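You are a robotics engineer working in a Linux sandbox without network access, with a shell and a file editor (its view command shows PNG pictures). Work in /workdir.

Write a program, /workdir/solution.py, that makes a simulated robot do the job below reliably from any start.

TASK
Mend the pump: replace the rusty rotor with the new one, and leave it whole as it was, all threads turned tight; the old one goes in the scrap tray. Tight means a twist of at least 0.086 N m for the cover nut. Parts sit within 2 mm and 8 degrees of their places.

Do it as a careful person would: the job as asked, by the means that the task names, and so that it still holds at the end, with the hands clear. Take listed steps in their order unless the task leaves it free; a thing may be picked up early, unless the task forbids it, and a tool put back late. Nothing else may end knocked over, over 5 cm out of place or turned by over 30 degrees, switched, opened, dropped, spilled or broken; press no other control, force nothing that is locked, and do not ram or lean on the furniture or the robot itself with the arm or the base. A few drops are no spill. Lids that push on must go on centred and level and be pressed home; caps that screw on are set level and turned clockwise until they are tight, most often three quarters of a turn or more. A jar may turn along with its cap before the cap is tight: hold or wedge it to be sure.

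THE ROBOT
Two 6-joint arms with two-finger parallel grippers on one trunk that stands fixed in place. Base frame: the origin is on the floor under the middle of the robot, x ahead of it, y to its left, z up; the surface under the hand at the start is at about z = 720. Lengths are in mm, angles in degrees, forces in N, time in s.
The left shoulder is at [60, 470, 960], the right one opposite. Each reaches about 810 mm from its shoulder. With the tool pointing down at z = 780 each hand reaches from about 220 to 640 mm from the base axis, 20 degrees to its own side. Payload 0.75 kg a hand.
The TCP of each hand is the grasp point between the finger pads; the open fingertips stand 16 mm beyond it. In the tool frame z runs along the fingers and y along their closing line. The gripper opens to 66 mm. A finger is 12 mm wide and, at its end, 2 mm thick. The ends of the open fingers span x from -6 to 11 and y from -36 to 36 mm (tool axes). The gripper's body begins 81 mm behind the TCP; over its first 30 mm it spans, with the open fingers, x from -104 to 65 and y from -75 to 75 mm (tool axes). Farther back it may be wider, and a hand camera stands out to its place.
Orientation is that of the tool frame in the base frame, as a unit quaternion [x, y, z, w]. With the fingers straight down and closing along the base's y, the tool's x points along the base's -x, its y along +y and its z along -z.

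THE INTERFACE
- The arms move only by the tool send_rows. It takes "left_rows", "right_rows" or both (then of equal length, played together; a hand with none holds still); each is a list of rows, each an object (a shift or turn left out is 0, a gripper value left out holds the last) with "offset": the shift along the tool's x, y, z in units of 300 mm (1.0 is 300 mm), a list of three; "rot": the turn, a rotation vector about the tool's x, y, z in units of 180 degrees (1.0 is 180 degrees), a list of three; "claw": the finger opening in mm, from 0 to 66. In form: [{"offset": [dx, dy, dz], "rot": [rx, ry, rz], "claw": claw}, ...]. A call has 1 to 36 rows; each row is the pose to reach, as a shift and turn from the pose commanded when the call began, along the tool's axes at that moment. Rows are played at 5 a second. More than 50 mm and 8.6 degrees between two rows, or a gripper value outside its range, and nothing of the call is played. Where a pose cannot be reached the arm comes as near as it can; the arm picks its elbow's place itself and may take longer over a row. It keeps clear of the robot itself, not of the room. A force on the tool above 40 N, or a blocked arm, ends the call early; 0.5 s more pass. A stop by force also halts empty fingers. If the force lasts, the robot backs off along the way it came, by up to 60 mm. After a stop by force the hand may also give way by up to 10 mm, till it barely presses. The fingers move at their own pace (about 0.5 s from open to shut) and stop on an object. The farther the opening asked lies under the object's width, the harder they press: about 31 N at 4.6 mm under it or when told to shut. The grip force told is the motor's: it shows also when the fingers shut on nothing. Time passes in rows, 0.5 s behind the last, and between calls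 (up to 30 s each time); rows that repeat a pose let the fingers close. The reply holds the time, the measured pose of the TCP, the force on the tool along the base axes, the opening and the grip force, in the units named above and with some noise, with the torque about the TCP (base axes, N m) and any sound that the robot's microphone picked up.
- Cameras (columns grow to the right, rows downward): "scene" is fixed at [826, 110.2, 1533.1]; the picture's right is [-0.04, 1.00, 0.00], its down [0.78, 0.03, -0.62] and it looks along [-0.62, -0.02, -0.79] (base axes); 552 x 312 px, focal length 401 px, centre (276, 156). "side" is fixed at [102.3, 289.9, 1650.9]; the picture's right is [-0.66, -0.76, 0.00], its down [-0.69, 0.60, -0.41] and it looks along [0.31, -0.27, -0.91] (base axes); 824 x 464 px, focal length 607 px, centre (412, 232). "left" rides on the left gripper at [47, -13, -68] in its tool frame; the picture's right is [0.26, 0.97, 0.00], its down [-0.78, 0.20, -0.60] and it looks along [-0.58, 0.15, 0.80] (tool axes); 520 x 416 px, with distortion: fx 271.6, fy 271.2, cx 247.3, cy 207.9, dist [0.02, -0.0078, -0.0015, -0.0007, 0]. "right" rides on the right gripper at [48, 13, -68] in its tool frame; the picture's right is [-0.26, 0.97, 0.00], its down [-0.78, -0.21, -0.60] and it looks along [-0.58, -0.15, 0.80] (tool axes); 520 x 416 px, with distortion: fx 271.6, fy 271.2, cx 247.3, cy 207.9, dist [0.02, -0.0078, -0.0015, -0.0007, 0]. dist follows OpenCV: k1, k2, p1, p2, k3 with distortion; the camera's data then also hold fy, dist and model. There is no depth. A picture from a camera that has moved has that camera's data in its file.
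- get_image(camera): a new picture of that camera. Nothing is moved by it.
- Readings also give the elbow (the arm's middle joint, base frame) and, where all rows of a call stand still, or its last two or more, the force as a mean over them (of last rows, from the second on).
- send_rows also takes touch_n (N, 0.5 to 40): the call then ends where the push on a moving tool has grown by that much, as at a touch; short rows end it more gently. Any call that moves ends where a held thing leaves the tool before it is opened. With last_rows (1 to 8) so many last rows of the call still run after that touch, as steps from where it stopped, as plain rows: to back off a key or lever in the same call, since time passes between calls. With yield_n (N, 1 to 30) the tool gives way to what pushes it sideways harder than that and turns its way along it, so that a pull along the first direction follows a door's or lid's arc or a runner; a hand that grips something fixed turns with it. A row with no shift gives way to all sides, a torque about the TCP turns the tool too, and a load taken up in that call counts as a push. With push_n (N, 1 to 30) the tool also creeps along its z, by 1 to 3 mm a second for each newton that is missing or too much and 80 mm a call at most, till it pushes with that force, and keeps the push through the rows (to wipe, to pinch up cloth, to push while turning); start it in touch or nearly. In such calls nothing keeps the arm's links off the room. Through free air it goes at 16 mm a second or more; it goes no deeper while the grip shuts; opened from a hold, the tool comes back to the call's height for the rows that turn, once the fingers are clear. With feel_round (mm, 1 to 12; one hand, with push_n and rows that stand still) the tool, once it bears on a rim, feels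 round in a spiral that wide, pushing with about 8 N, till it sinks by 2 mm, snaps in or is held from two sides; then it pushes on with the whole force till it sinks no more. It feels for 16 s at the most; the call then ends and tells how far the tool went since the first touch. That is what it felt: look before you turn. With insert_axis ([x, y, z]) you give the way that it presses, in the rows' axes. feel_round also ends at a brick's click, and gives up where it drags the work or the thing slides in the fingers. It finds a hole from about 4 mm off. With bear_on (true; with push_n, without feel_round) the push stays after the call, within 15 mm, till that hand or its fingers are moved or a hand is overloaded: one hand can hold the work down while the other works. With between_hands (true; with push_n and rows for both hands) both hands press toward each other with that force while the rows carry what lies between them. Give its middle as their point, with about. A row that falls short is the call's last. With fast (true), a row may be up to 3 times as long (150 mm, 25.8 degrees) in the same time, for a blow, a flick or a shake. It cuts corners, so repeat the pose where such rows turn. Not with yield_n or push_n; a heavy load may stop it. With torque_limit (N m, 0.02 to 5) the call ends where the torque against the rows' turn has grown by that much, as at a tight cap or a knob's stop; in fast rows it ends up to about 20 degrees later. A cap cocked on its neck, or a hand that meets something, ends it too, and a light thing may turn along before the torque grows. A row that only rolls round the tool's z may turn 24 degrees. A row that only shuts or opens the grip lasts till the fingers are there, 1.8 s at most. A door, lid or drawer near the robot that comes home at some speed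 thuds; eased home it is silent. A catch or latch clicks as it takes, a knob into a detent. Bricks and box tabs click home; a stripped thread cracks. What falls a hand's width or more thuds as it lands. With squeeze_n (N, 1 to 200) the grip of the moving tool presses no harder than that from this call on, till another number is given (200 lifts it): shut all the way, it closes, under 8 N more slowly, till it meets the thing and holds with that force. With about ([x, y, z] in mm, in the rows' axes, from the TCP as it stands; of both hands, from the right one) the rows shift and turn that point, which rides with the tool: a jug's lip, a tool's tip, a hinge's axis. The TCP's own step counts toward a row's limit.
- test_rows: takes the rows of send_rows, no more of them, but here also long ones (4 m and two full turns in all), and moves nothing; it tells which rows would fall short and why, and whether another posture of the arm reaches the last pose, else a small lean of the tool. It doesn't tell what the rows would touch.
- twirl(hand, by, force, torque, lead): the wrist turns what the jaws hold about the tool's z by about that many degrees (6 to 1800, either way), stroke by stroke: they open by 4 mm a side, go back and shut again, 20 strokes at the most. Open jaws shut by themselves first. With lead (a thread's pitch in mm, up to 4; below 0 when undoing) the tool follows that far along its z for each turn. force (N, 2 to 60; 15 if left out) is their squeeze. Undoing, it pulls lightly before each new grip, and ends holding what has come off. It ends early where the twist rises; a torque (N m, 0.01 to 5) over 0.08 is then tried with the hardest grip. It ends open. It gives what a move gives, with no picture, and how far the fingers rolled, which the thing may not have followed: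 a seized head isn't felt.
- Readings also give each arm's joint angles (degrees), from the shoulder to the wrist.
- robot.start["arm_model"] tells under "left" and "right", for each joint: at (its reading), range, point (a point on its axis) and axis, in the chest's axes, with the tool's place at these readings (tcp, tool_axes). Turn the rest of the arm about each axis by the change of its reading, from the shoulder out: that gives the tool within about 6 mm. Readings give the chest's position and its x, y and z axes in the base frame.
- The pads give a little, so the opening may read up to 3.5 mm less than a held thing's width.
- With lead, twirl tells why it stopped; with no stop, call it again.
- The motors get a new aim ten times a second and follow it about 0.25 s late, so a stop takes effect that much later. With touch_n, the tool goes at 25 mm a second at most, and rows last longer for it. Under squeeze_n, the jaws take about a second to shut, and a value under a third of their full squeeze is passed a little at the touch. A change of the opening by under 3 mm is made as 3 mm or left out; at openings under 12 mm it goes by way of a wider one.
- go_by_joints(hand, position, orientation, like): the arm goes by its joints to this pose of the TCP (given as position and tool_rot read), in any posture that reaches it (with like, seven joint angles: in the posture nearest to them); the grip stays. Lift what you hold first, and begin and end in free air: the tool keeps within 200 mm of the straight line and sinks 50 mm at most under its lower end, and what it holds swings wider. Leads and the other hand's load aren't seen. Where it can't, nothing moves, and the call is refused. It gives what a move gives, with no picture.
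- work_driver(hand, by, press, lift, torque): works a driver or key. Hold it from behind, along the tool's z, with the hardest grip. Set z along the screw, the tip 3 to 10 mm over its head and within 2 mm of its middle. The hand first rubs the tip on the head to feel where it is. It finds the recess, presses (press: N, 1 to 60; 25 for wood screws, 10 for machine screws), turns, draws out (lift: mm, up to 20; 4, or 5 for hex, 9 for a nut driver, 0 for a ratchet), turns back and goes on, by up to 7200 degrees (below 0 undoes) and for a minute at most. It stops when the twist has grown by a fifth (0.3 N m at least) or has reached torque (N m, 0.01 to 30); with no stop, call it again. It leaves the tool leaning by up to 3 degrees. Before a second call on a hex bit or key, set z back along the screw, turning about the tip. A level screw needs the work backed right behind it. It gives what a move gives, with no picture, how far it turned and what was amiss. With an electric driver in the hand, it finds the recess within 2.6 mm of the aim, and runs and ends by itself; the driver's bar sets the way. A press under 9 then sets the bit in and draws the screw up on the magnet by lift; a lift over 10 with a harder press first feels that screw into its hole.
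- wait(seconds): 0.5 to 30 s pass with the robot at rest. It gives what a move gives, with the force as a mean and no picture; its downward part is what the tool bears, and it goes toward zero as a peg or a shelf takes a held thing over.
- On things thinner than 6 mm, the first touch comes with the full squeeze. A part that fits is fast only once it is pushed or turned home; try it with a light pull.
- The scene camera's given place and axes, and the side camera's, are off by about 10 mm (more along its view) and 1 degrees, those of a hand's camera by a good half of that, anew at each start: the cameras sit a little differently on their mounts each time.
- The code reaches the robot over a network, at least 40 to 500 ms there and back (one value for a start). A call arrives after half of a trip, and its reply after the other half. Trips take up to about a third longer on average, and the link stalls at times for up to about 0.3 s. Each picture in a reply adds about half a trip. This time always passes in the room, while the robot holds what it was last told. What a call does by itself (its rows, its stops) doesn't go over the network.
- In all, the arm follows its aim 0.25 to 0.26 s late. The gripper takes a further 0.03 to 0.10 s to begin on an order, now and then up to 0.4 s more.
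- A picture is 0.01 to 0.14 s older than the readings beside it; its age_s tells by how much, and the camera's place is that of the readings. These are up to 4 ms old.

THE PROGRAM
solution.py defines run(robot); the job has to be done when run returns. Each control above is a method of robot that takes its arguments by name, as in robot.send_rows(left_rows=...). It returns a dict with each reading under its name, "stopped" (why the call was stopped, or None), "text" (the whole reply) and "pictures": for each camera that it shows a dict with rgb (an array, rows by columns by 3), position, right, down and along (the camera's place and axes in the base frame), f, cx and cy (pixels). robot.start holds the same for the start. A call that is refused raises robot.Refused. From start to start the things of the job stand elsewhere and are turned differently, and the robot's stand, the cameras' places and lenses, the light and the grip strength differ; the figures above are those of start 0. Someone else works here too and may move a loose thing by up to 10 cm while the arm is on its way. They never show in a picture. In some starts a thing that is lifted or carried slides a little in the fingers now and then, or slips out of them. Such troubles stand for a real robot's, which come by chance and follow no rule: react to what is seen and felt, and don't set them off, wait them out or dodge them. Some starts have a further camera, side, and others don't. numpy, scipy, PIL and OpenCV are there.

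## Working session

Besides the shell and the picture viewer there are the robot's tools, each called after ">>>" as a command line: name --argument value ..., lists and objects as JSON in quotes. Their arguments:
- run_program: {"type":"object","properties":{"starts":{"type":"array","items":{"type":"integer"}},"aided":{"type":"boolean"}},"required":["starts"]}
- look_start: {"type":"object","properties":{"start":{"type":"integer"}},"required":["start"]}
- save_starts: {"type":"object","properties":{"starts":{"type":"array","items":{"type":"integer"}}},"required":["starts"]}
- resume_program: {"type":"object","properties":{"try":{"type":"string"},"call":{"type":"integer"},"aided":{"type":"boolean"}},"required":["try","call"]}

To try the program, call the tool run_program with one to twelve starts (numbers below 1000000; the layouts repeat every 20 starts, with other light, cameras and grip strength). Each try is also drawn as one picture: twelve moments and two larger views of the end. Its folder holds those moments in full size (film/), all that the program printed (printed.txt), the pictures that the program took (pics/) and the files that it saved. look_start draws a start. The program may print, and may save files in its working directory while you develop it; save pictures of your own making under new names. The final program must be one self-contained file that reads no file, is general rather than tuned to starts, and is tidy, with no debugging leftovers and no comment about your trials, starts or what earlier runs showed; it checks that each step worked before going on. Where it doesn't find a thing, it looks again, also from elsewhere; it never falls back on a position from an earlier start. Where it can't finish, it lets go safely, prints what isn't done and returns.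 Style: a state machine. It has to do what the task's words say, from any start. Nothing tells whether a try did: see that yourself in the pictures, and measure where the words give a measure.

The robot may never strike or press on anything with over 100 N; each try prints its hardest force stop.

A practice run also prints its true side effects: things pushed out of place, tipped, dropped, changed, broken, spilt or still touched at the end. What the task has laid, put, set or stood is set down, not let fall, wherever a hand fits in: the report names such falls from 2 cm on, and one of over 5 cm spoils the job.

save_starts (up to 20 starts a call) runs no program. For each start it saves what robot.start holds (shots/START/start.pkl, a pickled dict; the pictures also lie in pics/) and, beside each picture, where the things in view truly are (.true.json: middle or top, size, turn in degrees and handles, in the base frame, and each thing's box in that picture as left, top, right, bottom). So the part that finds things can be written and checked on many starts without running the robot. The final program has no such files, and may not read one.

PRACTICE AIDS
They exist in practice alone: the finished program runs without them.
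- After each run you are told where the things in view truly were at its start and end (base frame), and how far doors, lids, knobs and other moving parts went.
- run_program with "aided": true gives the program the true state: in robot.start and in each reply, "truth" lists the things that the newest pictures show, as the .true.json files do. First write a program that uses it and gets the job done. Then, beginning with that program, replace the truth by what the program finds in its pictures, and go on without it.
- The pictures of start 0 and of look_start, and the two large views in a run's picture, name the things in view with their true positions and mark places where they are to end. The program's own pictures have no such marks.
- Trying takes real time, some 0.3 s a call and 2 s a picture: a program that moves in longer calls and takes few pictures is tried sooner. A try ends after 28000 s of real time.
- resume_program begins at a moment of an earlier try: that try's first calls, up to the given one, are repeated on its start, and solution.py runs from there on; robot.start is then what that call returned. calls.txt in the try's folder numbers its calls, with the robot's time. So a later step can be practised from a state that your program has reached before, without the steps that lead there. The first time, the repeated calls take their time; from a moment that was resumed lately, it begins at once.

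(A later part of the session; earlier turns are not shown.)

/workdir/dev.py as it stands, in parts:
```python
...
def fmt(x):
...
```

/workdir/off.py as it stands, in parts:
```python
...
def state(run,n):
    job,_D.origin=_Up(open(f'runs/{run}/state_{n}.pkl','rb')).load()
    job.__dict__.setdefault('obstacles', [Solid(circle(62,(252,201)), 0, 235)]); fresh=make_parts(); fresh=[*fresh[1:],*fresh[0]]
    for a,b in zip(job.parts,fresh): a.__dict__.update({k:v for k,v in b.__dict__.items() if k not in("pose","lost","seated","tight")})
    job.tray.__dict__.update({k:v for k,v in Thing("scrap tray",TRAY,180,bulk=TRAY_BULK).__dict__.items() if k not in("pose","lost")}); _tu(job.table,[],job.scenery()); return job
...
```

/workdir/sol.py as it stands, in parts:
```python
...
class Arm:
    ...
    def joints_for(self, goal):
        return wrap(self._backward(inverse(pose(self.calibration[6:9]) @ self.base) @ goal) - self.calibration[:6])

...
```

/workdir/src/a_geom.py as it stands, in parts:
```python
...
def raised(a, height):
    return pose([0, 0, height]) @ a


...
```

```bash
cd /workdir && cat src/d_plan.py
```

```text
# ---------------------------------------------------------------- the things and the room on the bench

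CELL = 3.0
TABLE = grid(np.arange(-300, 330, CELL), np.arange(-420, 420, CELL), [0]).reshape(-1, int(840 / CELL), 3)
ROBOT_BODY = Solid(rectangle(127, 560), 0, 125, step=500)  # from under the middle between the shoulders


class Thing:
    """A loose thing: its shape, the poses in which it rests on a level surface, and where it is.

    It looks the same after a turn by period. Each fall is a tilt and a roll in which it may lie.
    It counts as found where at least least_score of its outline shows.
    """
    least_score, shiny = 0.5, False

    def __init__(self, name, solids, period, falls=(), bulk=None):
        self.name, self.solids, self.bulk, self.period = name, solids, bulk or solids, period
        self.pose, self.seat = pose(), None
        self.lost, self.hidden, self.seated = True, False, False
        self.corners = np.vstack([solid.corners for solid in solids])
        self.centre = (self.corners.min(0) + self.corners.max(0)) / 2
        self.radius = np.linalg.norm(self.corners - self.centre, axis=1).max()
        self.rests = [pose()] + [self.lying(tilt, roll) for tilt, roll in falls]

    def lying(self, tilt, roll):
        rotation = turn_y(tilt) @ turn_z(roll)
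        return pose(-np.r_[rotation[:2] @ self.centre, (self.corners @ rotation[2]).min()], rotation)

    def headings(self, rest):
        """A rest turned all round, finely enough for a search."""
        radius = np.linalg.norm(apply(rest, self.corners)[:, :2], axis=1).max()
        period = self.period if abs(rest[2, 2]) > 0.99 else 360
        count = int(np.ceil(period / max(300 / radius, 10)))
        return [pose(rotation=turn_z(period * k / count)) @ rest for k in range(count)]

    def all_turns(self):
        """The thing turned coarsely in all ways about its middle."""
        return [pose(rotation=turn_z(way) @ turn_y(tilt) @ turn_z(roll)) @ pose(-self.centre)
                for tilt in range(0, 181, 30) for way in np.arange(0, 359, 30 / max(np.sin(np.radians(tilt)), 0.01))
                for roll in range(0, self.period, 30)]

    def middle(self):
        return apply(self.pose, self.centre)

    def on_pump(self):
        x, y, z = apply(self.pose, self.corners).T
        return bool(np.any((np.abs(x) < 42) & (np.abs(y) < 64) & (z > 45)))


class Hold:
    """A way to hold a part, with the grasps that turn and tilt the tool about a point on it.

    The point comes to lie at pad, given as the tool's x and z. The fingers come down opened by spare
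    more than the width that they read on the part. Tilted, they keep higher up as rise tells, to
    clear the face below. Only grasps tilted by no more than lean serve in and out of the part's seat.
    """

    def __init__(self, point, pad, width, yaws, tilts, *, spare=14, rise=5, lean=0):
        self.point, self.width, self.opening = np.array(point, float), width, width + spare
        angles = grid(tilts, yaws, [0])[:, :2]
        self.straight = np.abs(angles[:, 0]) <= lean
        self.grasps = np.array([
            pose(self.point + rise * (np.abs(turn_y(tilt)[2]).sum() - 1) * UP, turn_z(yaw) @ turn_y(tilt) @ DOWN)
            @ pose([-pad[0], 0, -pad[1]]) for tilt, yaw in angles])


POKES = Hold((0, 0, 8), (2.8, 10.6), 0, range(0, 360, 15), range(-45, 46, 15)).grasps


class Part(Thing):
    """A part of the pump with its seat there, its holds from the best on, and those to turn it over by."""
    takes_fingers = False  # whether its bore is wide enough for the shut fingers

    def __init__(self, name, solids, period, falls, seat, holds, rim_holds=()):
        super().__init__(name, solids, period, falls)
        self.pose, self.seat = seat, seat
        self.lost, self.seated, self.tight, self.dropped = False, True, False, False
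        self.holds, self.hold, self.rim_holds = holds, holds[0], rim_holds

    def turn_from_seat(self):
        return wrap(yaw_of(inverse(self.seat) @ self.pose), self.period)

    def overturned(self):
        return bool(self.rim_holds) and tilt_of(self.pose) > 80

    def overhang(self, tool):
        """How far the part stands above the fingertips."""
        tips = np.vstack([finger.corners for finger in fingers(self.hold.width)])
        return apply(self.pose, self.corners)[:, 2].max() - apply(tool, tips)[:, 2].min()


def make_parts():
    """The two nuts, the cover, the rusty rotor and the new one."""
    round_about, slight, steep = range(0, 360, 15), range(-40, 41, 10), range(-120, 121, 10)
    by_flats = [Hold((0, 0, 9), (0.8, 10.6), 12.2, range(0, 360, 60), slight, spare=spare) for spare in (14, 6)]
    by_flange = [Hold((0, 0, 0.8), (2.6, 12.1), 16.2, range(0, 360, 10), range(60, 301, 10), spare=8, rise=0)]
    by_boss = [Hold((0, 0, 16), (2.3, 10.6), 27.3, round_about, slight, lean=20)]
    by_bore_and_edge = [Hold((x, 0, 0), pad, 31.3, (90, 270), [tilt], spare=8, rise=0) for tilt, pad in
                        ((220, (-0.2, 11.5)), (180, (2.55, 11.8)), (150, (4.6, 13))) for x in (21, -21)]
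    by_shaft = [Hold((0, 0, height), (2.3, 10.6), 13.2, round_about, steep, spare=spare, lean=30)
                for height, spare in ((41, 14), (41, 6), (33, 6), (53, 6))]
    on_studs = [pose([*stud, COVER_TOP], turn_z(30)) for stud in STUDS[::-1]]
    nuts = [Part("nut", NUT, 60, [(102, 30), (93, 0), (180, 0)], seat, by_flats, by_flange) for seat in on_studs]
    cover = Part("cover", COVER, 180, [(180, 0)], pose(BODY_TOP * UP), by_boss, by_bore_and_edge)
    old = Part("rusty rotor", rotor("rust", "outline"), 90, [(101, 45)], pose(ROTOR_FOOT * UP), by_shaft)
    new = Part("new rotor", rotor("any", "all"), 90, [(101, 45)], pose(ROTOR_FOOT * UP), by_shaft)
    new.lost, new.seated, new.shiny = True, False, True
    cover.least_score, cover.takes_fingers = 0.65, True
    return nuts, cover, old, new


@functools.lru_cache(None)
def hand_points(opening):
    """Points on the fingers, the gripper's body, its camera and the wrist, in the tool frame."""
    rings = [finger.corners for length in (8, 16, 28, 40, 55) for finger in fingers(opening, length)]
    plates = ((-22, 22, 76, -81), (-42, 65, 32, -81), (38, 72, 30, -58), (-104, -50, 24, -98))
    body = [grid(np.linspace(x0, x1, (x1 - x0) // 12 + 2), np.linspace(-y, y, y // 6 + 2), [z])
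            for x0, x1, y, z in plates]
    wrist = grid([-104, -45, 0, 65], [-35, 0, 35], [-140]), grid([-45, 45], [-45, 45], [-200])
    return np.unique(np.vstack([*rings, *finger_bulk(opening)[2:], *body, *wrist]), axis=0)


def cells(points):
    """The indices of the table's cells under points."""
    index = np.round((points[..., :2] - TABLE[0, 0, :2]) / CELL).astype(int)
    return tuple(np.moveaxis(np.clip(index, 0, np.array(TABLE.shape[:2]) - 1), -1, 0))


def depth_within(mask):
    return cv2.distanceTransform(mask.astype(np.uint8), cv2.DIST_L2, 5) * CELL


def tops_of(solids):
    """How high the solids stand on each cell of the table."""
    tops = np.zeros(TABLE.shape[:2], np.float32)
    for solid in sorted(solids, key=lambda solid: solid.corners[:, 2].max()):
        outline = cv2.convexHull(np.array(cells(solid.corners)[::-1], np.int32).T)
        cv2.fillConvexPoly(tops, outline, float(solid.corners[:, 2].max()))
    return tops


class TableMap:
    """Which cells are bare table: an even grey in the nearest views, in one stretch with the pump."""

    def __init__(self):
        self.votes = np.zeros((2, *TABLE.shape[:2]))
        self.bare = None

    def update(self, views, solids):
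        self.votes *= 0.25
        for view in views:
            pixels, free = view.project(TABLE), view.beside([solid.corners for solid in solids], 3)
            weight = view.shows(pixels) * view.sample(free, pixels) / np.square(TABLE - view.camera[:3, 3]).sum(2)
            self.votes += [weight * view.sample(view.plainness(), pixels), weight]
        plain = self.votes[0] / (self.votes[1] + 1e-30)
        from_known = depth_within(tops_of(solids) == 0)
        plain[from_known < 13] = 1
        labels = cv2.connectedComponents((depth_within(plain > 0.7) > 21).astype(np.uint8))[1]
        from_stretch = depth_within(labels != labels[cells(np.zeros(3))])
        self.bare = (np.minimum(from_stretch, from_known) < 33) & (cv2.medianBlur(np.float32(plain), 5) > 0.4)


class Room:
    """How high things stand on the table; what is neither bare nor known is taken for a steep heap."""

    def __init__(self, bare, solids):
        tops, unknown = tops_of(solids), ~bare
        self.heights = np.where(unknown & (tops == 0), np.minimum(22 + 1.2 * depth_within(unknown), 240), tops)
        self.widened = [cv2.dilate(self.heights, np.ones((size, size))) for size in (1, 5, 9)]

    def clearance(self, points, widen=0):
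        return (points[..., 2] - self.widened[widen][cells(points)]).min(-1)

    def strain(self, arm, tools, opening):
        """How ill each pose suits an arm, by lean, stretch and nearness to things; infinite if it can't be."""
        able = arm.reaches(tools, 6) & arm.reaches(raised(tools, 70), 3) & (tools[:, 2, 2] < -0.3)
        joints, points = arm.joints_for(tools)[able], apply_each(tools[able], hand_points(opening))
        under = cells(points)
        touching = np.array([(points[..., 2] - heights[under]).min(1) < 1 for heights in self.widened])
        costs = np.full(len(tools), np.inf)
        costs[able] = (np.where(touching[0], np.inf, 3 * touching[1] + touching[2]) + self.heights[under].max(1) / 150
                       + 6 * np.arccos(np.minimum(-tools[able, 2, 2], 1)) + np.maximum(52 - joints[:, 2], 0) ** 2 / 100
                       + np.maximum(25 - joints[:, 4], 0) / 3 + np.abs(joints[:, 5]) / 400)
        return costs

    def free_spots(self, part, rests, level=0.0, near=(0, 0), apart=40):
        """Poses in which a part has room on the surface at this level, each with a cost."""
        room, places = depth_within(self.heights == level), TABLE[::3, ::3].reshape(-1, 3) + level * UP
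        spots = []
        for rest in (pose(rotation=turn_z(yaw)) @ rest for rest in rests for yaw in range(0, 360, 45)):
            rim = hull(apply(rest, part.corners)[:, :2])
            gaps = room[cells(places[:, None, :2] + np.r_[rim, rim[::3] / 2])].min(1)
            costs = 40 / np.clip(gaps, 10, 45) + np.linalg.norm(places[:, :2] - near, axis=1) / 100
            costs += np.where(gaps < 10, np.inf, np.maximum(places[:, 0] - 80, 0) / 40)
            for _ in range(40):
                best = costs.argmin()
                if np.isfinite(costs[best]):
                    spots.append((pose(places[best]) @ rest, costs[best]))
                costs[np.linalg.norm(places - places[best], axis=1) < apart] = np.inf
        return spots

    def route(self, arms, part, goals, into_seat):
        """The first leg of the easiest way to bring a part to one of the goals, each a pose with a cost.

        Chooses the part's hold. Gives the arm, the grasp, where the leg ends, and whether that is
        a goal or a stop on the table.
        """
        for hold in part.rim_holds if part.overturned() else part.holds:
            part.hold = hold
            leg = self._first_leg(arms, part, goals, into_seat)
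            if leg:
                return leg
        raise Trouble(f"no hand can move the {part.name} from where it is")

    def push(self, arms, part):
        """The easiest push of shut fingers that gives a part more room: the arm and its first and last pose."""
        corners = apply(part.pose, part.corners)
        foot = np.r_[part.middle()[:2], corners[:, 2].min()]
        corners = corners - foot
        gaps = depth_within(self.heights < foot[2] + 3)
        by_bore = part.takes_fingers and abs(part.pose[2, 2]) > 0.95
        best, least = None, np.inf
        for way in np.c_[circle(1, corners=24), np.zeros(24)]:
            front = foot + 0.7 * corners[corners @ way > 0]
            blocked = any(gaps[cells(front + step * way)].min() == 0 for step in range(15, 51, 7))
            room = gaps[cells(foot + 0.7 * corners + 50 * way)].min()
            touch = (corners[:, 2].max() - 7.5) * UP if by_bore else ((corners @ way).min() - 9) * way
            tools = pose(foot + touch) @ POKES
            for arm in arms if room and not blocked else ():
                costs = np.mean([self.strain(arm, pose(step * way) @ tools, 0) for step in range(0, 61, 10)], 0)
                if costs.min() + 100 / room < least:
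                    tool, least = tools[costs.argmin()], costs.min() + 100 / room
                    best = arm, tool, pose(60 * way) @ tool
        if best is None:
            raise Trouble(f"no hand can move the {part.name} from where it is")
        return best

    def _first_leg(self, arms, part, goals, into_seat):
        def strains(place):
            return np.hstack([self.strain(arm, place @ part.hold.grasps, part.hold.opening) for arm in arms])

        ways = [(arm, grasp) for arm in arms for grasp in part.hold.grasps]
        leaning = np.where(np.tile(part.hold.straight, len(arms)), 0, np.inf)
        picks = strains(part.pose) + (leaning if part.seated else 0)
        costs = np.array([strains(goal) + cost + (leaning if into_seat else 0) for goal, cost in goals])
        for stops in range(3):
            if not goals or np.isinf(picks).all():
                break
            if np.isfinite(picks + costs).any():
                goal, way = np.unravel_index(np.argmin(picks + costs), costs.shape)
                return (*ways[way], goals[goal][0], stops == 0)
            if stops == 0:
                rests = part.rests[:1 if part.rim_holds and not part.overturned() else 2]
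                goals = self.free_spots(part, rests, apart=28)
                halts = np.array([strains(goal) + cost / 2 for goal, cost in goals]).reshape(-1, len(ways))
            costs = halts + (halts + costs.min(0)).min(1, keepdims=True)
        return None
```

```bash
cd /workdir && cat exp14.py; cat lg.sh; cat ev.sh; ls runs | tail -12; ./ev.sh 050_start168 050_start170 | cut -c1-200 | tail -60
```

```text
def _flip(job, k):
    cover = job.cover
    spots = job.room(cover).free_spots(cover, [raised(cover.lying(110, roll), z) for roll in (90, 270) for z in (8, 40)], apart=60)
    rng = np.random.default_rng(k + _D.n)
    spots = [(s, c + 3 * rng.random()) for s, c in spots]
    arm, grasp, goal = job.arrange(cover, spots)
    job.take(arm, cover, grasp); job.travel(arm, goal @ inverse(arm.grip))
    arm.release().lost = True; arm.jaws(60); arm.move(arm.tool @ BACKED_OFF, 45)
def experiment(job, robot):
    while job.state and job.state != "scrap_old_rotor": job.step()
    done = 0
    for k in range(5):
        if not job.state or done >= 3: break
        log("FLIP", k)
        try: _flip(job, k)
        except Trouble as e: print("flip:", e)
        job.state = "recover"; job.setbacks.clear(); seen = []
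        while job.state and job.state != "scrap_old_rotor":
            if job.state not in ("check", "recover"): seen.append(job.state)
            job.step()
        t = _D.known["pump cover"]; done += "turn_cover_over" in seen
        print(k, seen, np.array(t["centre"]) - _D.origin, t["tilt"])
#!/bin/bash
# lg.sh RUN [from] [to] [extra grep -v pattern]: compact log
awk -v a=${2:-0} -v b=${3:-99999} '{n=substr($1,2)+0} /^\[/{p=(n>=a&&n<=b)} p' runs/$1/log.txt | grep -v -E "${4:-XXXX}" | sed -E -e 's/ lean -?0.0 -?0.0//g' -e 's/  +/ /g' -e 's/\[ /[/g' -e 's/send_rows //' -e 's/-> (None|True) //' -e 's/ Job//' | cut -c1-${W:-200}
#!/bin/bash
# ev.sh RUN...: states and troubles
for r in "$@"; do echo "## $r: $(grep -E '=== STATE' runs/$r/log.txt | sed -E 's/^\[([0-9]+) .*STATE (.*)/\1:\2/' | grep -v check | tr '\n' ' ') $(tail -1 runs/$r/log.txt)"; grep -E "TROUBLE|REFUSED|CRASH| seek | find |SAYS.*(reach|body|force|block)" runs/$r/log.txt | awk '!/TROUBLE/ || $1!=p {print} /TROUBLE/{p=$1}' | sed -E -e 's/  +/ /g' -e 's/\[view[^]]*\]//g' | cut -c1-${W:-190}; done
044_start167
045_start164
046_start164
047_start164
048_start164
049_start164
050_start168
050_start169
050_start170
050_start171
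050_start172
050_start173
## 050_start168: 0:survey 57:take_nut_off 157:take_nut_off 260:take_cover_off 320:recover 338:turn_cover_over 349:recover 368:turn_cover_over 444:recover 446:recover 448:recover 450:recover 452:recove
[49 80s] find Job scrap tray  upright=True -> True
[49 80s] find Job new rotor  upright=True -> True
[330 578s] find Job cover  -> True
[338 612s] find Job cover  25 -> True
[338 612s] seek Job cover  -> 
[349 649s] move right <-48.5 -179.4 85.5 yaw -12 lean 39.0 -7.1 v> 12 None TROUBLE the cover slipped out of the fingers
[360 664s] find Job cover  -> True
[368 697s] find Job cover  25 -> True
[368 697s] seek Job cover  -> 
[446 856s] move left <-11.7 199.0 242.2 yaw -27 lean 68.7 9.3 v> 20 None TROUBLE the left hand can't reach that far
[448 859s] move left <-12.4 199.3 242.6 yaw -27 lean 68.8 9.4 v> 20 None TROUBLE the left hand can't reach that far
[450 861s] move left <-12.6 199.5 243.4 yaw -27 lean 69.0 9.3 v> 20 None TROUBLE the left hand can't reach that far
[452 864s] move left <-13.3 199.7 243.6 yaw -27 lean 69.1 9.2 v> 20 None TROUBLE the left hand can't reach that far
[454 866s] move left <-13.8 200.1 244.7 yaw -27 lean 69.4 9.1 v> 20 None TROUBLE the left hand can't reach that far
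[456 869s] move left <-14.5 200.6 245.8 yaw -26 lean 69.7 9.1 v> 20 None TROUBLE the left hand can't reach that far
[458 871s] move left <-15.0 201.1 246.3 yaw -26 lean 69.9 9.0 v> 20 None TROUBLE the left hand can't reach that far
[460 874s] move left <-15.9 201.5 246.7 yaw -26 lean 70.0 9.0 v> 20 None TROUBLE the left hand can't reach that far
[462 876s] move left <-17.0 201.9 247.0 yaw -26 lean 70.2 9.0 v> 20 None TROUBLE the left hand can't reach that far
## 050_start170: 0:survey 57:take_nut_off 163:take_nut_off 264:take_cover_off 316:recover 381:recover 442:turn_cover_over 485:recover 504:clear_away 549:recover 551:recover 553:recover 555:recover 557
[49 74s] find Job scrap tray  upright=True -> True
[49 74s] find Job new rotor  upright=True -> True
[316 513s] reach_for Job right cover <-0.0 -8.6 24.7 yaw -90 lean -0.0 -40.0 v> TROUBLE the cover is no longer where it was
[326 526s] find Job cover  -> True
[334 556s] find Job cover  25 -> True
[334 556s] seek Job cover  -> 
[391 656s] find Job cover  -> True
[399 685s] find Job cover  25 -> True
[399 685s] seek Job cover  -> 
[399 685s] find Job nut  -> False
[407 723s] find Job nut  -> False
[415 760s] find Job nut  -> False
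[426 807s] find Job nut  -> False
[434 845s] find Job nut  -> False
[442 884s] find Job nut  -> False
[442 884s] seek Job nut  -> []
[485 992s] touch_down Job left <-21.0 -213.0 0.0 yaw 0 lean 0.0 0.0> TROUBLE the cover doesn't come to stand at the right height
[551 1095s] move left <4.0 176.1 235.2 yaw 0 lean 69.2 -0.7 v> 20 None TROUBLE the left hand can't reach that far
[553 1097s] move left <3.8 176.2 235.3 yaw 0 lean 69.2 -0.7 v> 20 None TROUBLE the left hand can't reach that far
[555 1099s] move left <3.7 176.5 235.8 yaw 1 lean 69.3 -0.7 v> 20 None TROUBLE the left hand can't reach that far
[557 1102s] move left <3.7 176.5 235.7 yaw 1 lean 69.3 -0.8 v> 20 None TROUBLE the left hand can't reach that far
[559 1104s] move left <3.6 176.7 235.6 yaw 1 lean 69.2 -0.8 v> 20 None TROUBLE the left hand can't reach that far
[561 1106s] move left <3.5 176.6 235.4 yaw 1 lean 69.2 -0.8 v> 20 None TROUBLE the left hand can't reach that far
[563 1108s] move left <3.1 176.8 235.7 yaw 1 lean 69.3 -0.8 v> 20 None TROUBLE the left hand can't reach that far
[565 1110s] move left <3.0 177.2 236.0 yaw 1 lean 69.4 -0.8 v> 20 None TROUBLE the left hand can't reach that far
[567 1112s] move left <3.3 177.3 235.7 yaw 1 lean 69.3 -0.8 v> 20 None TROUBLE the left hand can't reach that far
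```

```bash
cd /workdir && cat dev.py; cat off.py
```

```text
# ================= development wrapper =================
import pickle as _pk, base64 as _b64, time as _time, traceback as _tb, re as _re
np.set_printoptions(precision=2, suppress=True, linewidth=220)
class _D: quiet = False; n = 0; f = None; views = []; t = 0; truth = None; depth = 0; fits = []; known = {}
def log(*a):
    print(f"[{_D.n} {_D.t:.0f}s]" + " " * _D.depth, *[fmt(x) for x in a], file=_D.f, flush=True)
def fmt(x):
    if isinstance(x, np.ndarray) and x.shape == (4, 4):
        z = x[:3, 2] * (1 if x[2, 2] > 0 else -1)
        return f"<{x[0,3]:.1f} {x[1,3]:.1f} {x[2,3]:.1f} yaw {yaw_of(x) if x[2,2]>0 else wrap(yaw_of(x)+180):.0f} lean {np.degrees(np.arcsin(z[0])):.1f} {np.degrees(np.arcsin(z[1])):.1f}{'' if x[2,2]>0 else ' v'}>"
    if isinstance(x, np.ndarray) and x.ndim > 1: return f"array{x.shape}"
    if isinstance(x, (float, np.floating)): return f"{x:.2f}"
    if isinstance(x, (list, tuple)): return "[" + " ".join(fmt(y) for y in x[:6]) + "]" if not (x and isinstance(x[0], Solid)) else "solids"
    if isinstance(x, View): return f"view{getattr(x,'n','')}"
    if hasattr(x, "name"): return x.name
    if isinstance(x, Fit): return f"Fit({x.hits} {x.score:.2f})"
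    return str(x) if isinstance(x, (str, np.ndarray, int, bool, np.bool_, dict, type(None))) else type(x).__name__
class _Proxy:
    def __init__(s, robot): s.r = robot; s.start = robot.start; s.Refused = robot.Refused
    def __getattr__(s, name):
        f = getattr(s.r, name)
        def call(**k):
            try: r = f(**k)
            except s.Refused as e: log("REFUSED", name, str(e)); raise
            _D.n += 1; _D.t = r.get("t", _D.t)
            if name == "get_image":
                r["pictures"][k["camera"]]["n"] = _D.n
                if r.get("truth"):
                    _D.truth = r["truth"]; o = _D.origin; _D.known.update({t['name']: t for t in r['truth']})
                    line = "; ".join(f"{t['name']} {np.array(t['centre'])-o} y{t['yaw']} t{t['tilt']}" for t in r["truth"] if t["name"] in ("rotor", "rusty rotor", "pump cover", "cover nut") or "ring" in t["name"] or "outer" in t["name"])
                    new = [p for p in line.split("; ") if p not in getattr(_D, "last", "")]
                    if new: log("   TRUTH", "; ".join(new))
                    _D.last = line
            else:
                h = k.get("hand") or ("left" if "left_rows" in k else "right")
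                ex = [l for l in r["text"].split("\n") if not l.startswith(("t:", "left_", "right_", "chest", "left joints", "right joints", "stops so far"))]
                if h + "_position" in r: log("   .", name, h, {a: b for a, b in k.items() if not a.endswith("rows") and a not in ("hand", "position", "orientation", "like")} or "", str(r[h + "_position"]), "F", str(r[h + "_contact_force"]), "T", str(r[h + "_torque"]), "w", r[h + "_width"], r[h + "_grasp_force"])
                if ex: log("   SAYS", " | ".join(ex))
            return r
        return call
def _trace(owner, name, extra=None):
    f = getattr(owner, name) if owner else globals()[name]
    def g(*a, **k):
        _D.depth += 1
        try: r = f(*a, **k)
        except Trouble as e: _D.depth -= 1; log(name, *a, "TROUBLE", str(e)); raise
        except Exception as e: _D.depth -= 1; log(name, "CRASH", _tb.format_exc()); raise
        _D.depth -= 1
        log(name, *a, *[f"{p}={fmt(q)}" for p, q in k.items()], "->", r if not isinstance(r, str) or len(r) < 60 else "", *(extra(*a) if extra else [])); return r
    g.__name__ = name
    if owner: setattr(owner, name, g)
    else: globals()[name] = g
_vi = View.__init__
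def _view_init(s, picture):
    _vi(s, picture); s.n = picture.get("n", 0); s.rec = dict(n=s.n, pic={k: v for k, v in picture.items() if k != "rgb"}, png=cv2.imencode(".png", picture["rgb"])[1], d=s.__dict__); _D.views.append(s.rec)
    for old in _D.views[:-12]: _pack(old)
def _pack(rec):
    if "d" in rec:
        d = rec.pop("d"); rec.update({k: d[k] for k in ("camera", "tool", "lens", "opening") if k in d}); rec["free"] = np.packbits(d["maps"]["free"] > 0.5)
View.__init__ = _view_init
_fi = Fit.__init__
def _fit_init(s, shots, prior, cov, reaches, guess=None):
    _fi(s, shots, prior, cov, reaches, guess)
    if len(prior) > 6: log("   fit", [v for v, _, _ in shots], s.hits, s.score, "" if len(prior) < 15 or len(shots) > 1 else difference(shots[0][2](s.values) @ pose([0, 0, 95]), shots[0][2](prior) @ pose([0, 0, 95])))
    if not _D.quiet: _draw(s)
def _draw(s):
    for view, camera_of, X, px, nn in s.matches: view.rec.setdefault("fits", []).append((view.project(X, camera_of(s.values)).astype(np.float32), px.astype(np.float32), s.score))
Fit.__init__ = _fit_init
for _n in ("move", "correct", "settle", "lower", "relax", "roll", "lift", "wiggle"):
    if hasattr(Arm, _n): _trace(Arm, _n, lambda s, *a: ["at", s.tool, "press", s.pressing()])
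_pl = Arm._play
_D.moves = []
def _play(s, changes, opening=None, **o):
    before = s.joints.copy(); r = _pl(s, changes, opening, **o)
    _D.moves.append(dict(n=_D.n, arm=s.name, before=before, q=s.joints.copy(), cmd=s._backward(s.command), known=s.command_known, J=s._slopes(s.joints), F=s.reply[s.name + "_contact_force"], T=s.reply[s.name + "_torque"], held=s.held.name if s.held else None, w=s.opening, rows=len(changes)))
    return r
Arm._play = _play
_fp = fit_pose
def fit_pose(views, solids, place, *a, **k):
    f = _fp(views, solids, place, *a, **k)
    if not _D.quiet: log("   posefit", views, f.hits, f.score, f.pose, f.values)
    return f
for _n in [n for n in list(globals()) if n.startswith("find_")]: _trace(None, _n)
for _c in (Mechanic, Job):
  for _n, _f in list(vars(_c).items()):
    if callable(_f) and not _n.startswith("_") and _n not in ("run", "step", "scenery", "room", "look", "check_grip", "wound_up", "in_tray", "strays", "work_left", "spots_for", "tray_spots", "best_fit", "guesses", "loose_parts", "closed"): _trace(_c, _n)
_trace(Room, "route"); _trace(Room, "push")
_bf = Mechanic.best_fit
def _best_fit(s, thing, views, guesses, *a, **k):
    _D.quiet = True; f = _bf(s, thing, views, guesses, *a, **k); _D.quiet = False
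    if len(views) < 2 or f.score > 0.5: _draw(f)
    if len(views) < 2 or f.score > 0.5 or len(a) < 2: log("   posefit", views[-1:], f.hits, f.score, f.pose, thing.name, f.values)
    return f
Mechanic.best_fit = _best_fit
_tu = TableMap.update
def _update(s, views, solids):
    _tu(s, views, solids); f = s.votes[0] / (s.votes[1] + 1e-30); t = tops_of(solids)
    cv2.imwrite(f"map_{_D.n:04d}.png", np.dstack([np.minimum(t * 2.5 + 60 * (t > 0), 255), 200 * s.bare * (t == 0), 200 * f * ~s.bare + 40 * (s.votes[1] > 0)]).astype(np.uint8)[::-1, ::-1])
TableMap.update = _update
class _Pk(_pk.Pickler):
    def persistent_id(s, o):
        if isinstance(o, _Proxy): return ("robot",)
        if isinstance(o, type) and o.__name__ in globals() and globals()[o.__name__] is o and o is not Rotation: return ("class", o.__name__)
        if isinstance(o, View): return ("view", {k: v for k, v in o.__dict__.items() if k not in ("maps", "rec")}, o.rec["pic"], o.rec["png"], np.packbits(o.maps["free"] > 0.5))
class _Up(_pk.Unpickler):
    def persistent_load(s, i):
        if i[0] == "robot": return _D.robot
        if i[0] == "class": return globals()[i[1]]
        v = View(dict(i[2], rgb=cv2.imdecode(i[3], 1))); v.__dict__.update(i[1]); v.maps["free"] = np.unpackbits(i[4]).reshape(v.maps["free"].shape).astype(np.float32); return v
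def checkpoint(job, label):
    log("=== STATE", label)
    with open(f"state_{_D.n}.pkl", "wb") as f: _Pk(f).dump((job, _D.origin))
if hasattr(Job, "step"):
    _step = Job.step
    def _step2(s):
        checkpoint(s, fmt(s.state)); return _step(s)
    Job.step = _step2
def run(robot):
    import io
    _D.f = open("log.txt", "w"); _D.robot = proxy = _Proxy(robot); t0 = _time.time(); c0 = _time.process_time()
    _D.origin = next((np.array(t["centre"]) - [0, 0, 66] for t in robot.start.get("truth") or [] if t["name"] == "pump cover"), np.zeros(3))
    _D.known.update({t['name']: t for t in robot.start.get('truth') or []})
    try:
        if _RESUME:
            _D.n = _RESUME[0]; job, _D.origin = _Up(io.BytesIO(_b64.b64decode(_RESUME[1]))).load()
            job.__dict__.setdefault('hemmed_in', None); job.__dict__.setdefault('obstacles', [Solid(circle(62,(252,201)), 0, 235)]); job.tray.__dict__.update({k: v for k, v in Thing('scrap tray', TRAY, 180, bulk=TRAY_BULK).__dict__.items() if k not in ('pose', 'lost')})
            fresh = make_parts(); fresh = [*fresh[1:], *fresh[0]]
            for a, b in zip(job.parts, fresh): a.__dict__.update({k: v for k, v in b.__dict__.items() if k not in ("pose", "lost", "seated", "tight") or k not in a.__dict__})
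        else: job = Job(proxy)
        if "experiment" in globals(): experiment(job, proxy)
        else: job.run()
    except Exception: log("CRASH", _tb.format_exc()); print(_tb.format_exc()[-150:])
    finally:
        log("END real", _time.time() - t0, "cpu", _time.process_time() - c0)
        for rec in _D.views: _pack(rec)
        _pk.dump(_D.views, open("views.pkl", "wb")); _pk.dump(_D.moves, open("moves.pkl", "wb"))
"""offline access to checkpoints: from off import *; job=state(RUN,N)"""
import io,os
exec(open('solution.py').read())
class _R:
    start={}; Refused=RuntimeError
_D.f=open('/tmp/off.log','w'); _D.robot=_Proxy(_R())
def state(run,n):
    job,_D.origin=_Up(open(f'runs/{run}/state_{n}.pkl','rb')).load()
    job.__dict__.setdefault('obstacles', [Solid(circle(62,(252,201)), 0, 235)]); fresh=make_parts(); fresh=[*fresh[1:],*fresh[0]]
    for a,b in zip(job.parts,fresh): a.__dict__.update({k:v for k,v in b.__dict__.items() if k not in("pose","lost","seated","tight")})
    job.tray.__dict__.update({k:v for k,v in Thing("scrap tray",TRAY,180,bulk=TRAY_BULK).__dict__.items() if k not in("pose","lost")}); _tu(job.table,[],job.scenery()); return job
import pickle
def _draw(s): pass
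def recs(run): return {r['n']:r for r in pickle.load(open(f'runs/{run}/views.pkl','rb'))}
def load(r):
    v=View(dict(r['pic'],rgb=cv2.imdecode(r['png'],1))); v.n=r['n']; _D.views.clear()
    for k in('camera','tool','lens'):
        if k in r: setattr(v,k,r[k])
    v.maps['free']=np.unpackbits(r['free']).reshape(v.maps['free'].shape).astype(np.float32); return v
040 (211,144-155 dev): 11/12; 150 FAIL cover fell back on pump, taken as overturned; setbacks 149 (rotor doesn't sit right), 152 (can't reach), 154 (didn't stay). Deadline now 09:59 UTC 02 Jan
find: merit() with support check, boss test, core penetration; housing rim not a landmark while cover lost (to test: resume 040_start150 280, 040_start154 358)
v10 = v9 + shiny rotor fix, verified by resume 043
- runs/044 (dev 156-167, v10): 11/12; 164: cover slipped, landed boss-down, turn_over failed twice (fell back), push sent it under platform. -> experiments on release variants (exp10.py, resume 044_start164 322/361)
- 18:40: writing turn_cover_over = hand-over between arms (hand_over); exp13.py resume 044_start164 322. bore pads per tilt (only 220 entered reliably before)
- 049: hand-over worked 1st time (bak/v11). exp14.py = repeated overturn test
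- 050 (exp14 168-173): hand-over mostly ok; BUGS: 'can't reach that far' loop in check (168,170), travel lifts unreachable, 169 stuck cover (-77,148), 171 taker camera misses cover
```

```bash
cd /workdir && W=190 ./lg.sh 050_start168 420 448 'posefit|  fit|TRUTH' | tail -50
```

```text
[431 828s] move left <-87.3 -155.3 48.9 yaw -150 lean 33.7 18.7 v> 3 at <-86.8 -153.3 49.4 yaw -149 lean 33.7 18.4 v> press 0.21
[432 828s] sight cover [view432] [4 4 0.10 0.10 0.10 8] [6 4 2 2] guesses=[<-91.6 -157.8 -0.1 yaw -45 lean -0.1 -0.1> <-91.6 -157.8 -0.1 yaw -60 lean -0.1 -0.1> <-91.6 -157.8 -0.1 yaw -30 le
[432 828s] sight_loose cover view432 [6 4 2 2] -> True
[433 832s] . left [286.9, -35.2, 752.9] F [-2.3, 2.6, 1.9] T [0.04, 0.1, -0.06] w 41.00 0.00
[433 832s] move left <-87.5 -155.3 27.5 yaw -150 lean 33.7 18.6 v> 3 at <-87.0 -154.7 28.2 yaw -150 lean 33.7 18.4 v> press 0.07
[434 832s] sight cover [view434] [4 4 0.10 0.10 0.10 8] -> True
[434 832s] reach_for left cover <1.3 4.9 27.6 yaw -105 lean 9.6 38.4 v> -> None
[435 833s] . left [286.2, -35.4, 751.4] F [-3.9, 5.9, 2.3] T [0.02, 0.08, -0.05] w 41.00 0.20
[435 833s] correct left <-87.8 -155.3 27.4 yaw -150 lean 33.8 18.4 v> at <-87.7 -155.0 26.6 yaw -150 lean 33.8 18.3 v> press -0.06
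[435 833s] settle left <-87.8 -155.3 27.4 yaw -150 lean 33.8 18.4 v> 0.80 1.40 at <-87.7 -155.0 26.6 yaw -150 lean 33.8 18.3 v> press -0.06
[436 835s] . left [286.2, -35.6, 751.4] F [-3.0, 5.2, 1.8] T [-0.08, -0.15, 0.05] w 26.70 31.40
[436 835s] grip left cover <1.3 4.9 27.6 yaw -105 lean 9.6 38.4 v> -> None
[437 837s] . left [285.2, -33.4, 767.2] F [4.6, -6.5, -5.0] T [-0.13, -0.06, 0.13] w 26.70 30.80
[437 837s] move left <-87.7 -155.2 46.6 yaw -150 lean 33.8 18.3 v> 3 at <-88.5 -153.1 42.5 yaw -150 lean 33.8 18.0 v> press -2.61
[438 837s] sight cover [view438] [0.70 0.30 2.50 0.50 4 1.50] [12 8 5 3 2 2] array(3, 3) [<-93.0 -155.4 15.6 yaw -45 lean -0.2 -0.5> <-93.0 -155.4 8.6 yaw -45 lean -0.2 -0.5> <-93.0 -155.4 1
[438 837s] sight_held left -> view438
[438 837s] take left cover <1.3 4.9 27.6 yaw -105 lean 9.6 38.4 v> -> None
[439 840s] . left [285.1, -31.4, 851.9] F [-0.1, 0.4, -5.3] T [-0.14, -0.07, 0.12] w 26.70 31.50
[439 840s] move left <-88.5 -153.1 131.0 yaw -150 lean 33.8 18.0 v> 12 None at <-88.0 -151.8 127.2 yaw -150 lean 33.6 17.6 v> press -2.59
[440 842s] . left [285.5, -32.7, 855.9] F [3.8, -6.2, -3.5] T [0.12, 0.04, -0.15] w 26.70 31.20
[440 842s] roll left 71.73 at <-87.5 -153.1 131.2 yaw -75 lean 33.6 17.8 v> press -2.54
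[441 849s] . left [297.6, 302.6, 852.4] F [0.3, -0.7, -1.0] T [-0.04, -0.24, 0.09] w 26.70 30.70
[441 849s] move left <-75.9 184.5 131.0 yaw -29 lean 68.6 9.4 v> 12 None at <-75.9 184.5 128.9 yaw -28 lean 68.4 9.5 v> press -0.16
[442 850s] . left [296.8, 303.0, 817.6] F [-3.3, 1.2, 1.1] T [0.0, 0.13, -0.02] w 26.70 31.20
[442 850s] move left <-75.9 184.5 94.8 yaw -29 lean 68.6 9.4 v> 12 None at <-77.0 185.2 94.1 yaw -28 lean 68.7 9.4 v> press -0.02
[442 850s] travel left <-75.9 184.5 94.8 yaw -29 lean 68.6 9.4 v> -> None
[443 852s] . left [297.0, 302.9, 817.5] F [-1.2, 0.2, -0.2] T [0.06, -0.06, 0.03] w 59.70 0.10
[444 854s] . left [362.7, 316.3, 838.5] F [-6.0, 1.0, 1.5] T [-0.01, -0.14, 0.09] w 59.70 0.10
[444 854s] move left <-11.6 196.5 116.8 yaw -28 lean 68.7 9.4 v> 45 at <-11.2 197.9 114.7 yaw -28 lean 68.4 9.6 v> press -0.10
[444 854s] === STATE recover
[445 855s] . left [362.9, 316.3, 838.5] F [-5.7, 0.8, 1.5] T [-0.04, -0.15, 0.1] w 59.70 0.10
[446 856s] . left [362.0, 317.5, 849.5] F [4.9, -1.2, -3.7] T [0.01, -0.2, 0.03] w 59.70 0.00
[446 856s] move left <-11.0 197.9 130.0 yaw -28 lean 68.4 9.5 v> 8 at <-11.7 199.0 125.8 yaw -27 lean 68.7 9.3 v> press -2.36
[446 856s] recover -> check
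[446 856s] === STATE check
[446 856s] move left <-11.7 199.0 242.2 yaw -27 lean 68.7 9.3 v> 20 None TROUBLE the left hand can't reach that far
[446 856s] travel left <0.0 0.0 170.0 yaw 86 v> 66 TROUBLE the left hand can't reach that far
[446 856s] look_round left [0 0 170] TROUBLE the left hand can't reach that far
[446 856s] check TROUBLE the left hand can't reach that far
[446 856s] === STATE recover
[447 858s] . left [361.9, 317.5, 849.8] F [5.6, -1.1, -3.3] T [0.02, -0.18, 0.02] w 59.70 0.20
[448 859s] . left [361.3, 317.8, 850.7] F [3.8, -0.7, -3.2] T [0.01, -0.17, 0.04] w 59.70 0.00
[448 859s] move left <-11.8 199.0 131.1 yaw -27 lean 68.7 9.4 v> 8 at <-12.4 199.3 127.0 yaw -27 lean 68.8 9.4 v> press -2.26
[448 859s] recover -> check
[448 859s] === STATE check
[448 859s] move left <-12.4 199.3 242.6 yaw -27 lean 68.8 9.4 v> 20 None TROUBLE the left hand can't reach that far
[448 859s] travel left <0.0 0.0 170.0 yaw 86 v> 66 TROUBLE the left hand can't reach that far
[448 859s] look_round left [0 0 170] TROUBLE the left hand can't reach that far
[448 859s] check TROUBLE the left hand can't reach that far
[448 859s] === STATE recover
```

```bash
cd /workdir && cat > t60.py <<'E'
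from off import *
job=state('050_start168',446)
arm=job.working[-1]; print(arm.name, arm.joints, fmt(arm.tool))
for dz in (0,20,40,60,80,100): print(dz, arm.joints_for(raised(arm.tool,dz)))
job=state('050_start170',551)
arm=job.working[-1]; print(arm.name, arm.joints, fmt(arm.tool))
for dz in (0,20,40,60,80,100): print(dz, arm.joints_for(raised(arm.tool,dz)))
E
python t60.py; cat src/a_geom.py
```

```text
left [ 13.32  50.84  78.72  26.48 117.77   7.12] <-11.7 199.0 125.8 yaw -27 lean 68.7 9.3 v>
0 [ 13.32  50.84  78.72  26.48 117.77   7.12]
20 [ 13.32  48.3   79.27  26.94 119.56   8.08]
40 [ 13.32  45.89  79.55  27.48 121.48   9.15]
60 [ 13.32  43.61  79.56  28.12 123.52  10.35]
80 [ 13.32  41.46  79.3   28.86 125.66  11.67]
100 [ 13.32  39.46  78.77  29.74 127.9   13.15]
left [ 26.45  51.29  76.39  27.42 117.69  24.59] <4.0 176.1 124.9 yaw 0 lean 69.2 -0.7 v>
0 [ 26.45  51.29  76.39  27.42 117.69  24.59]
20 [ 26.45  48.8   76.88  27.89 119.47  25.61]
40 [ 26.45  46.45  77.09  28.44 121.36  26.75]
60 [ 26.45  44.22  77.04  29.09 123.37  28.01]
80 [ 26.45  42.14  76.7   29.85 125.49  29.41]
100 [ 26.45  40.2   76.1   30.74 127.7   30.96]
"""Replace the rusty rotor of the oil pump with the new one.

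Lengths are in mm and angles in degrees. Unless said otherwise, places are given in the bench
frame: its origin is on the table under the pump's shaft, y runs through the two studs, z is up.
A pose is a 4 x 4 matrix.
"""
import copy
import functools
from collections import Counter
from contextlib import suppress

import cv2
import numpy as np
from scipy.spatial.transform import Rotation

# ---------------------------------------------------------------- geometry

UP = np.array([0.0, 0.0, 1.0])
DOWN = np.diag([-1.0, 1.0, -1.0])


class Trouble(Exception):
    """A step didn't work."""


def unit(v):
    return v / np.maximum(np.linalg.norm(v, axis=-1, keepdims=True), 1e-9)


def norm(v):
    return float(np.linalg.norm(v))


def turn(vector):
    """The rotation matrix of a rotation vector."""
    return cv2.Rodrigues(np.radians(np.array(vector, float)))[0]


def turn_vector(matrix):
    return Rotation.from_matrix(matrix).as_rotvec(degrees=True)


def turn_y(angle):
    return turn([0, angle, 0])


def turn_z(angle):
    return turn([0, 0, angle])


def wrap(angle, period=360.0):
    return (angle + period / 2) % period - period / 2


def pose(place=(0, 0, 0), rotation=np.eye(3)):
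    result = np.eye(4)
    result[:3, :3], result[:3, 3] = rotation, place
    return result


def inverse(a):
    return pose(-a[:3, :3].T @ a[:3, 3], a[:3, :3].T)


def apply(a, points):
    return np.asarray(points, float) @ a[:3, :3].T + a[:3, 3]


def apply_each(poses, points):
    return points @ poses[:, :3, :3].transpose(0, 2, 1) + poses[:, None, :3, 3]


def nudged(a, change):
    """The pose shifted by change[:3] and turned about its own origin by change[3:]."""
    return pose(a[:3, 3] + change[:3], turn(change[3:6]) @ a[:3, :3])


def difference(a, b):
    """The change that nudges b into a."""
    return np.r_[a[:3, 3] - b[:3, 3], turn_vector(a[:3, :3] @ b[:3, :3].T)]


def raised(a, height):
    return pose([0, 0, height]) @ a


def turned(a, angle):
    """The pose turned about its own z."""
    return a @ pose(rotation=turn_z(angle))


def heading(v):
    return float(np.degrees(np.arctan2(v[1], v[0])))


def yaw_of(a):
    return heading(a[:3, 0])


def tilt_of(a):
    return float(np.degrees(np.arccos(np.clip(a[2, 2], -1, 1))))


def circle(radius, centre=(0, 0), corners=32):
    angles = np.arange(corners) * 2 * np.pi / corners
    return np.c_[np.cos(angles), np.sin(angles)] * radius + centre


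def rectangle(half_x, half_y, centre=(0, 0)):
    return np.array([(-1, -1), (1, -1), (1, 1), (-1, 1)]) * [float(half_x), half_y] + centre


def hull(points):
    return points[cv2.convexHull(points.astype(np.float32), returnPoints=False)[:, 0]]


def grid(xs, ys, zs):
    return np.stack(np.meshgrid(xs, ys, zs, indexing="ij"), -1).reshape(-1, 3).astype(float)
```

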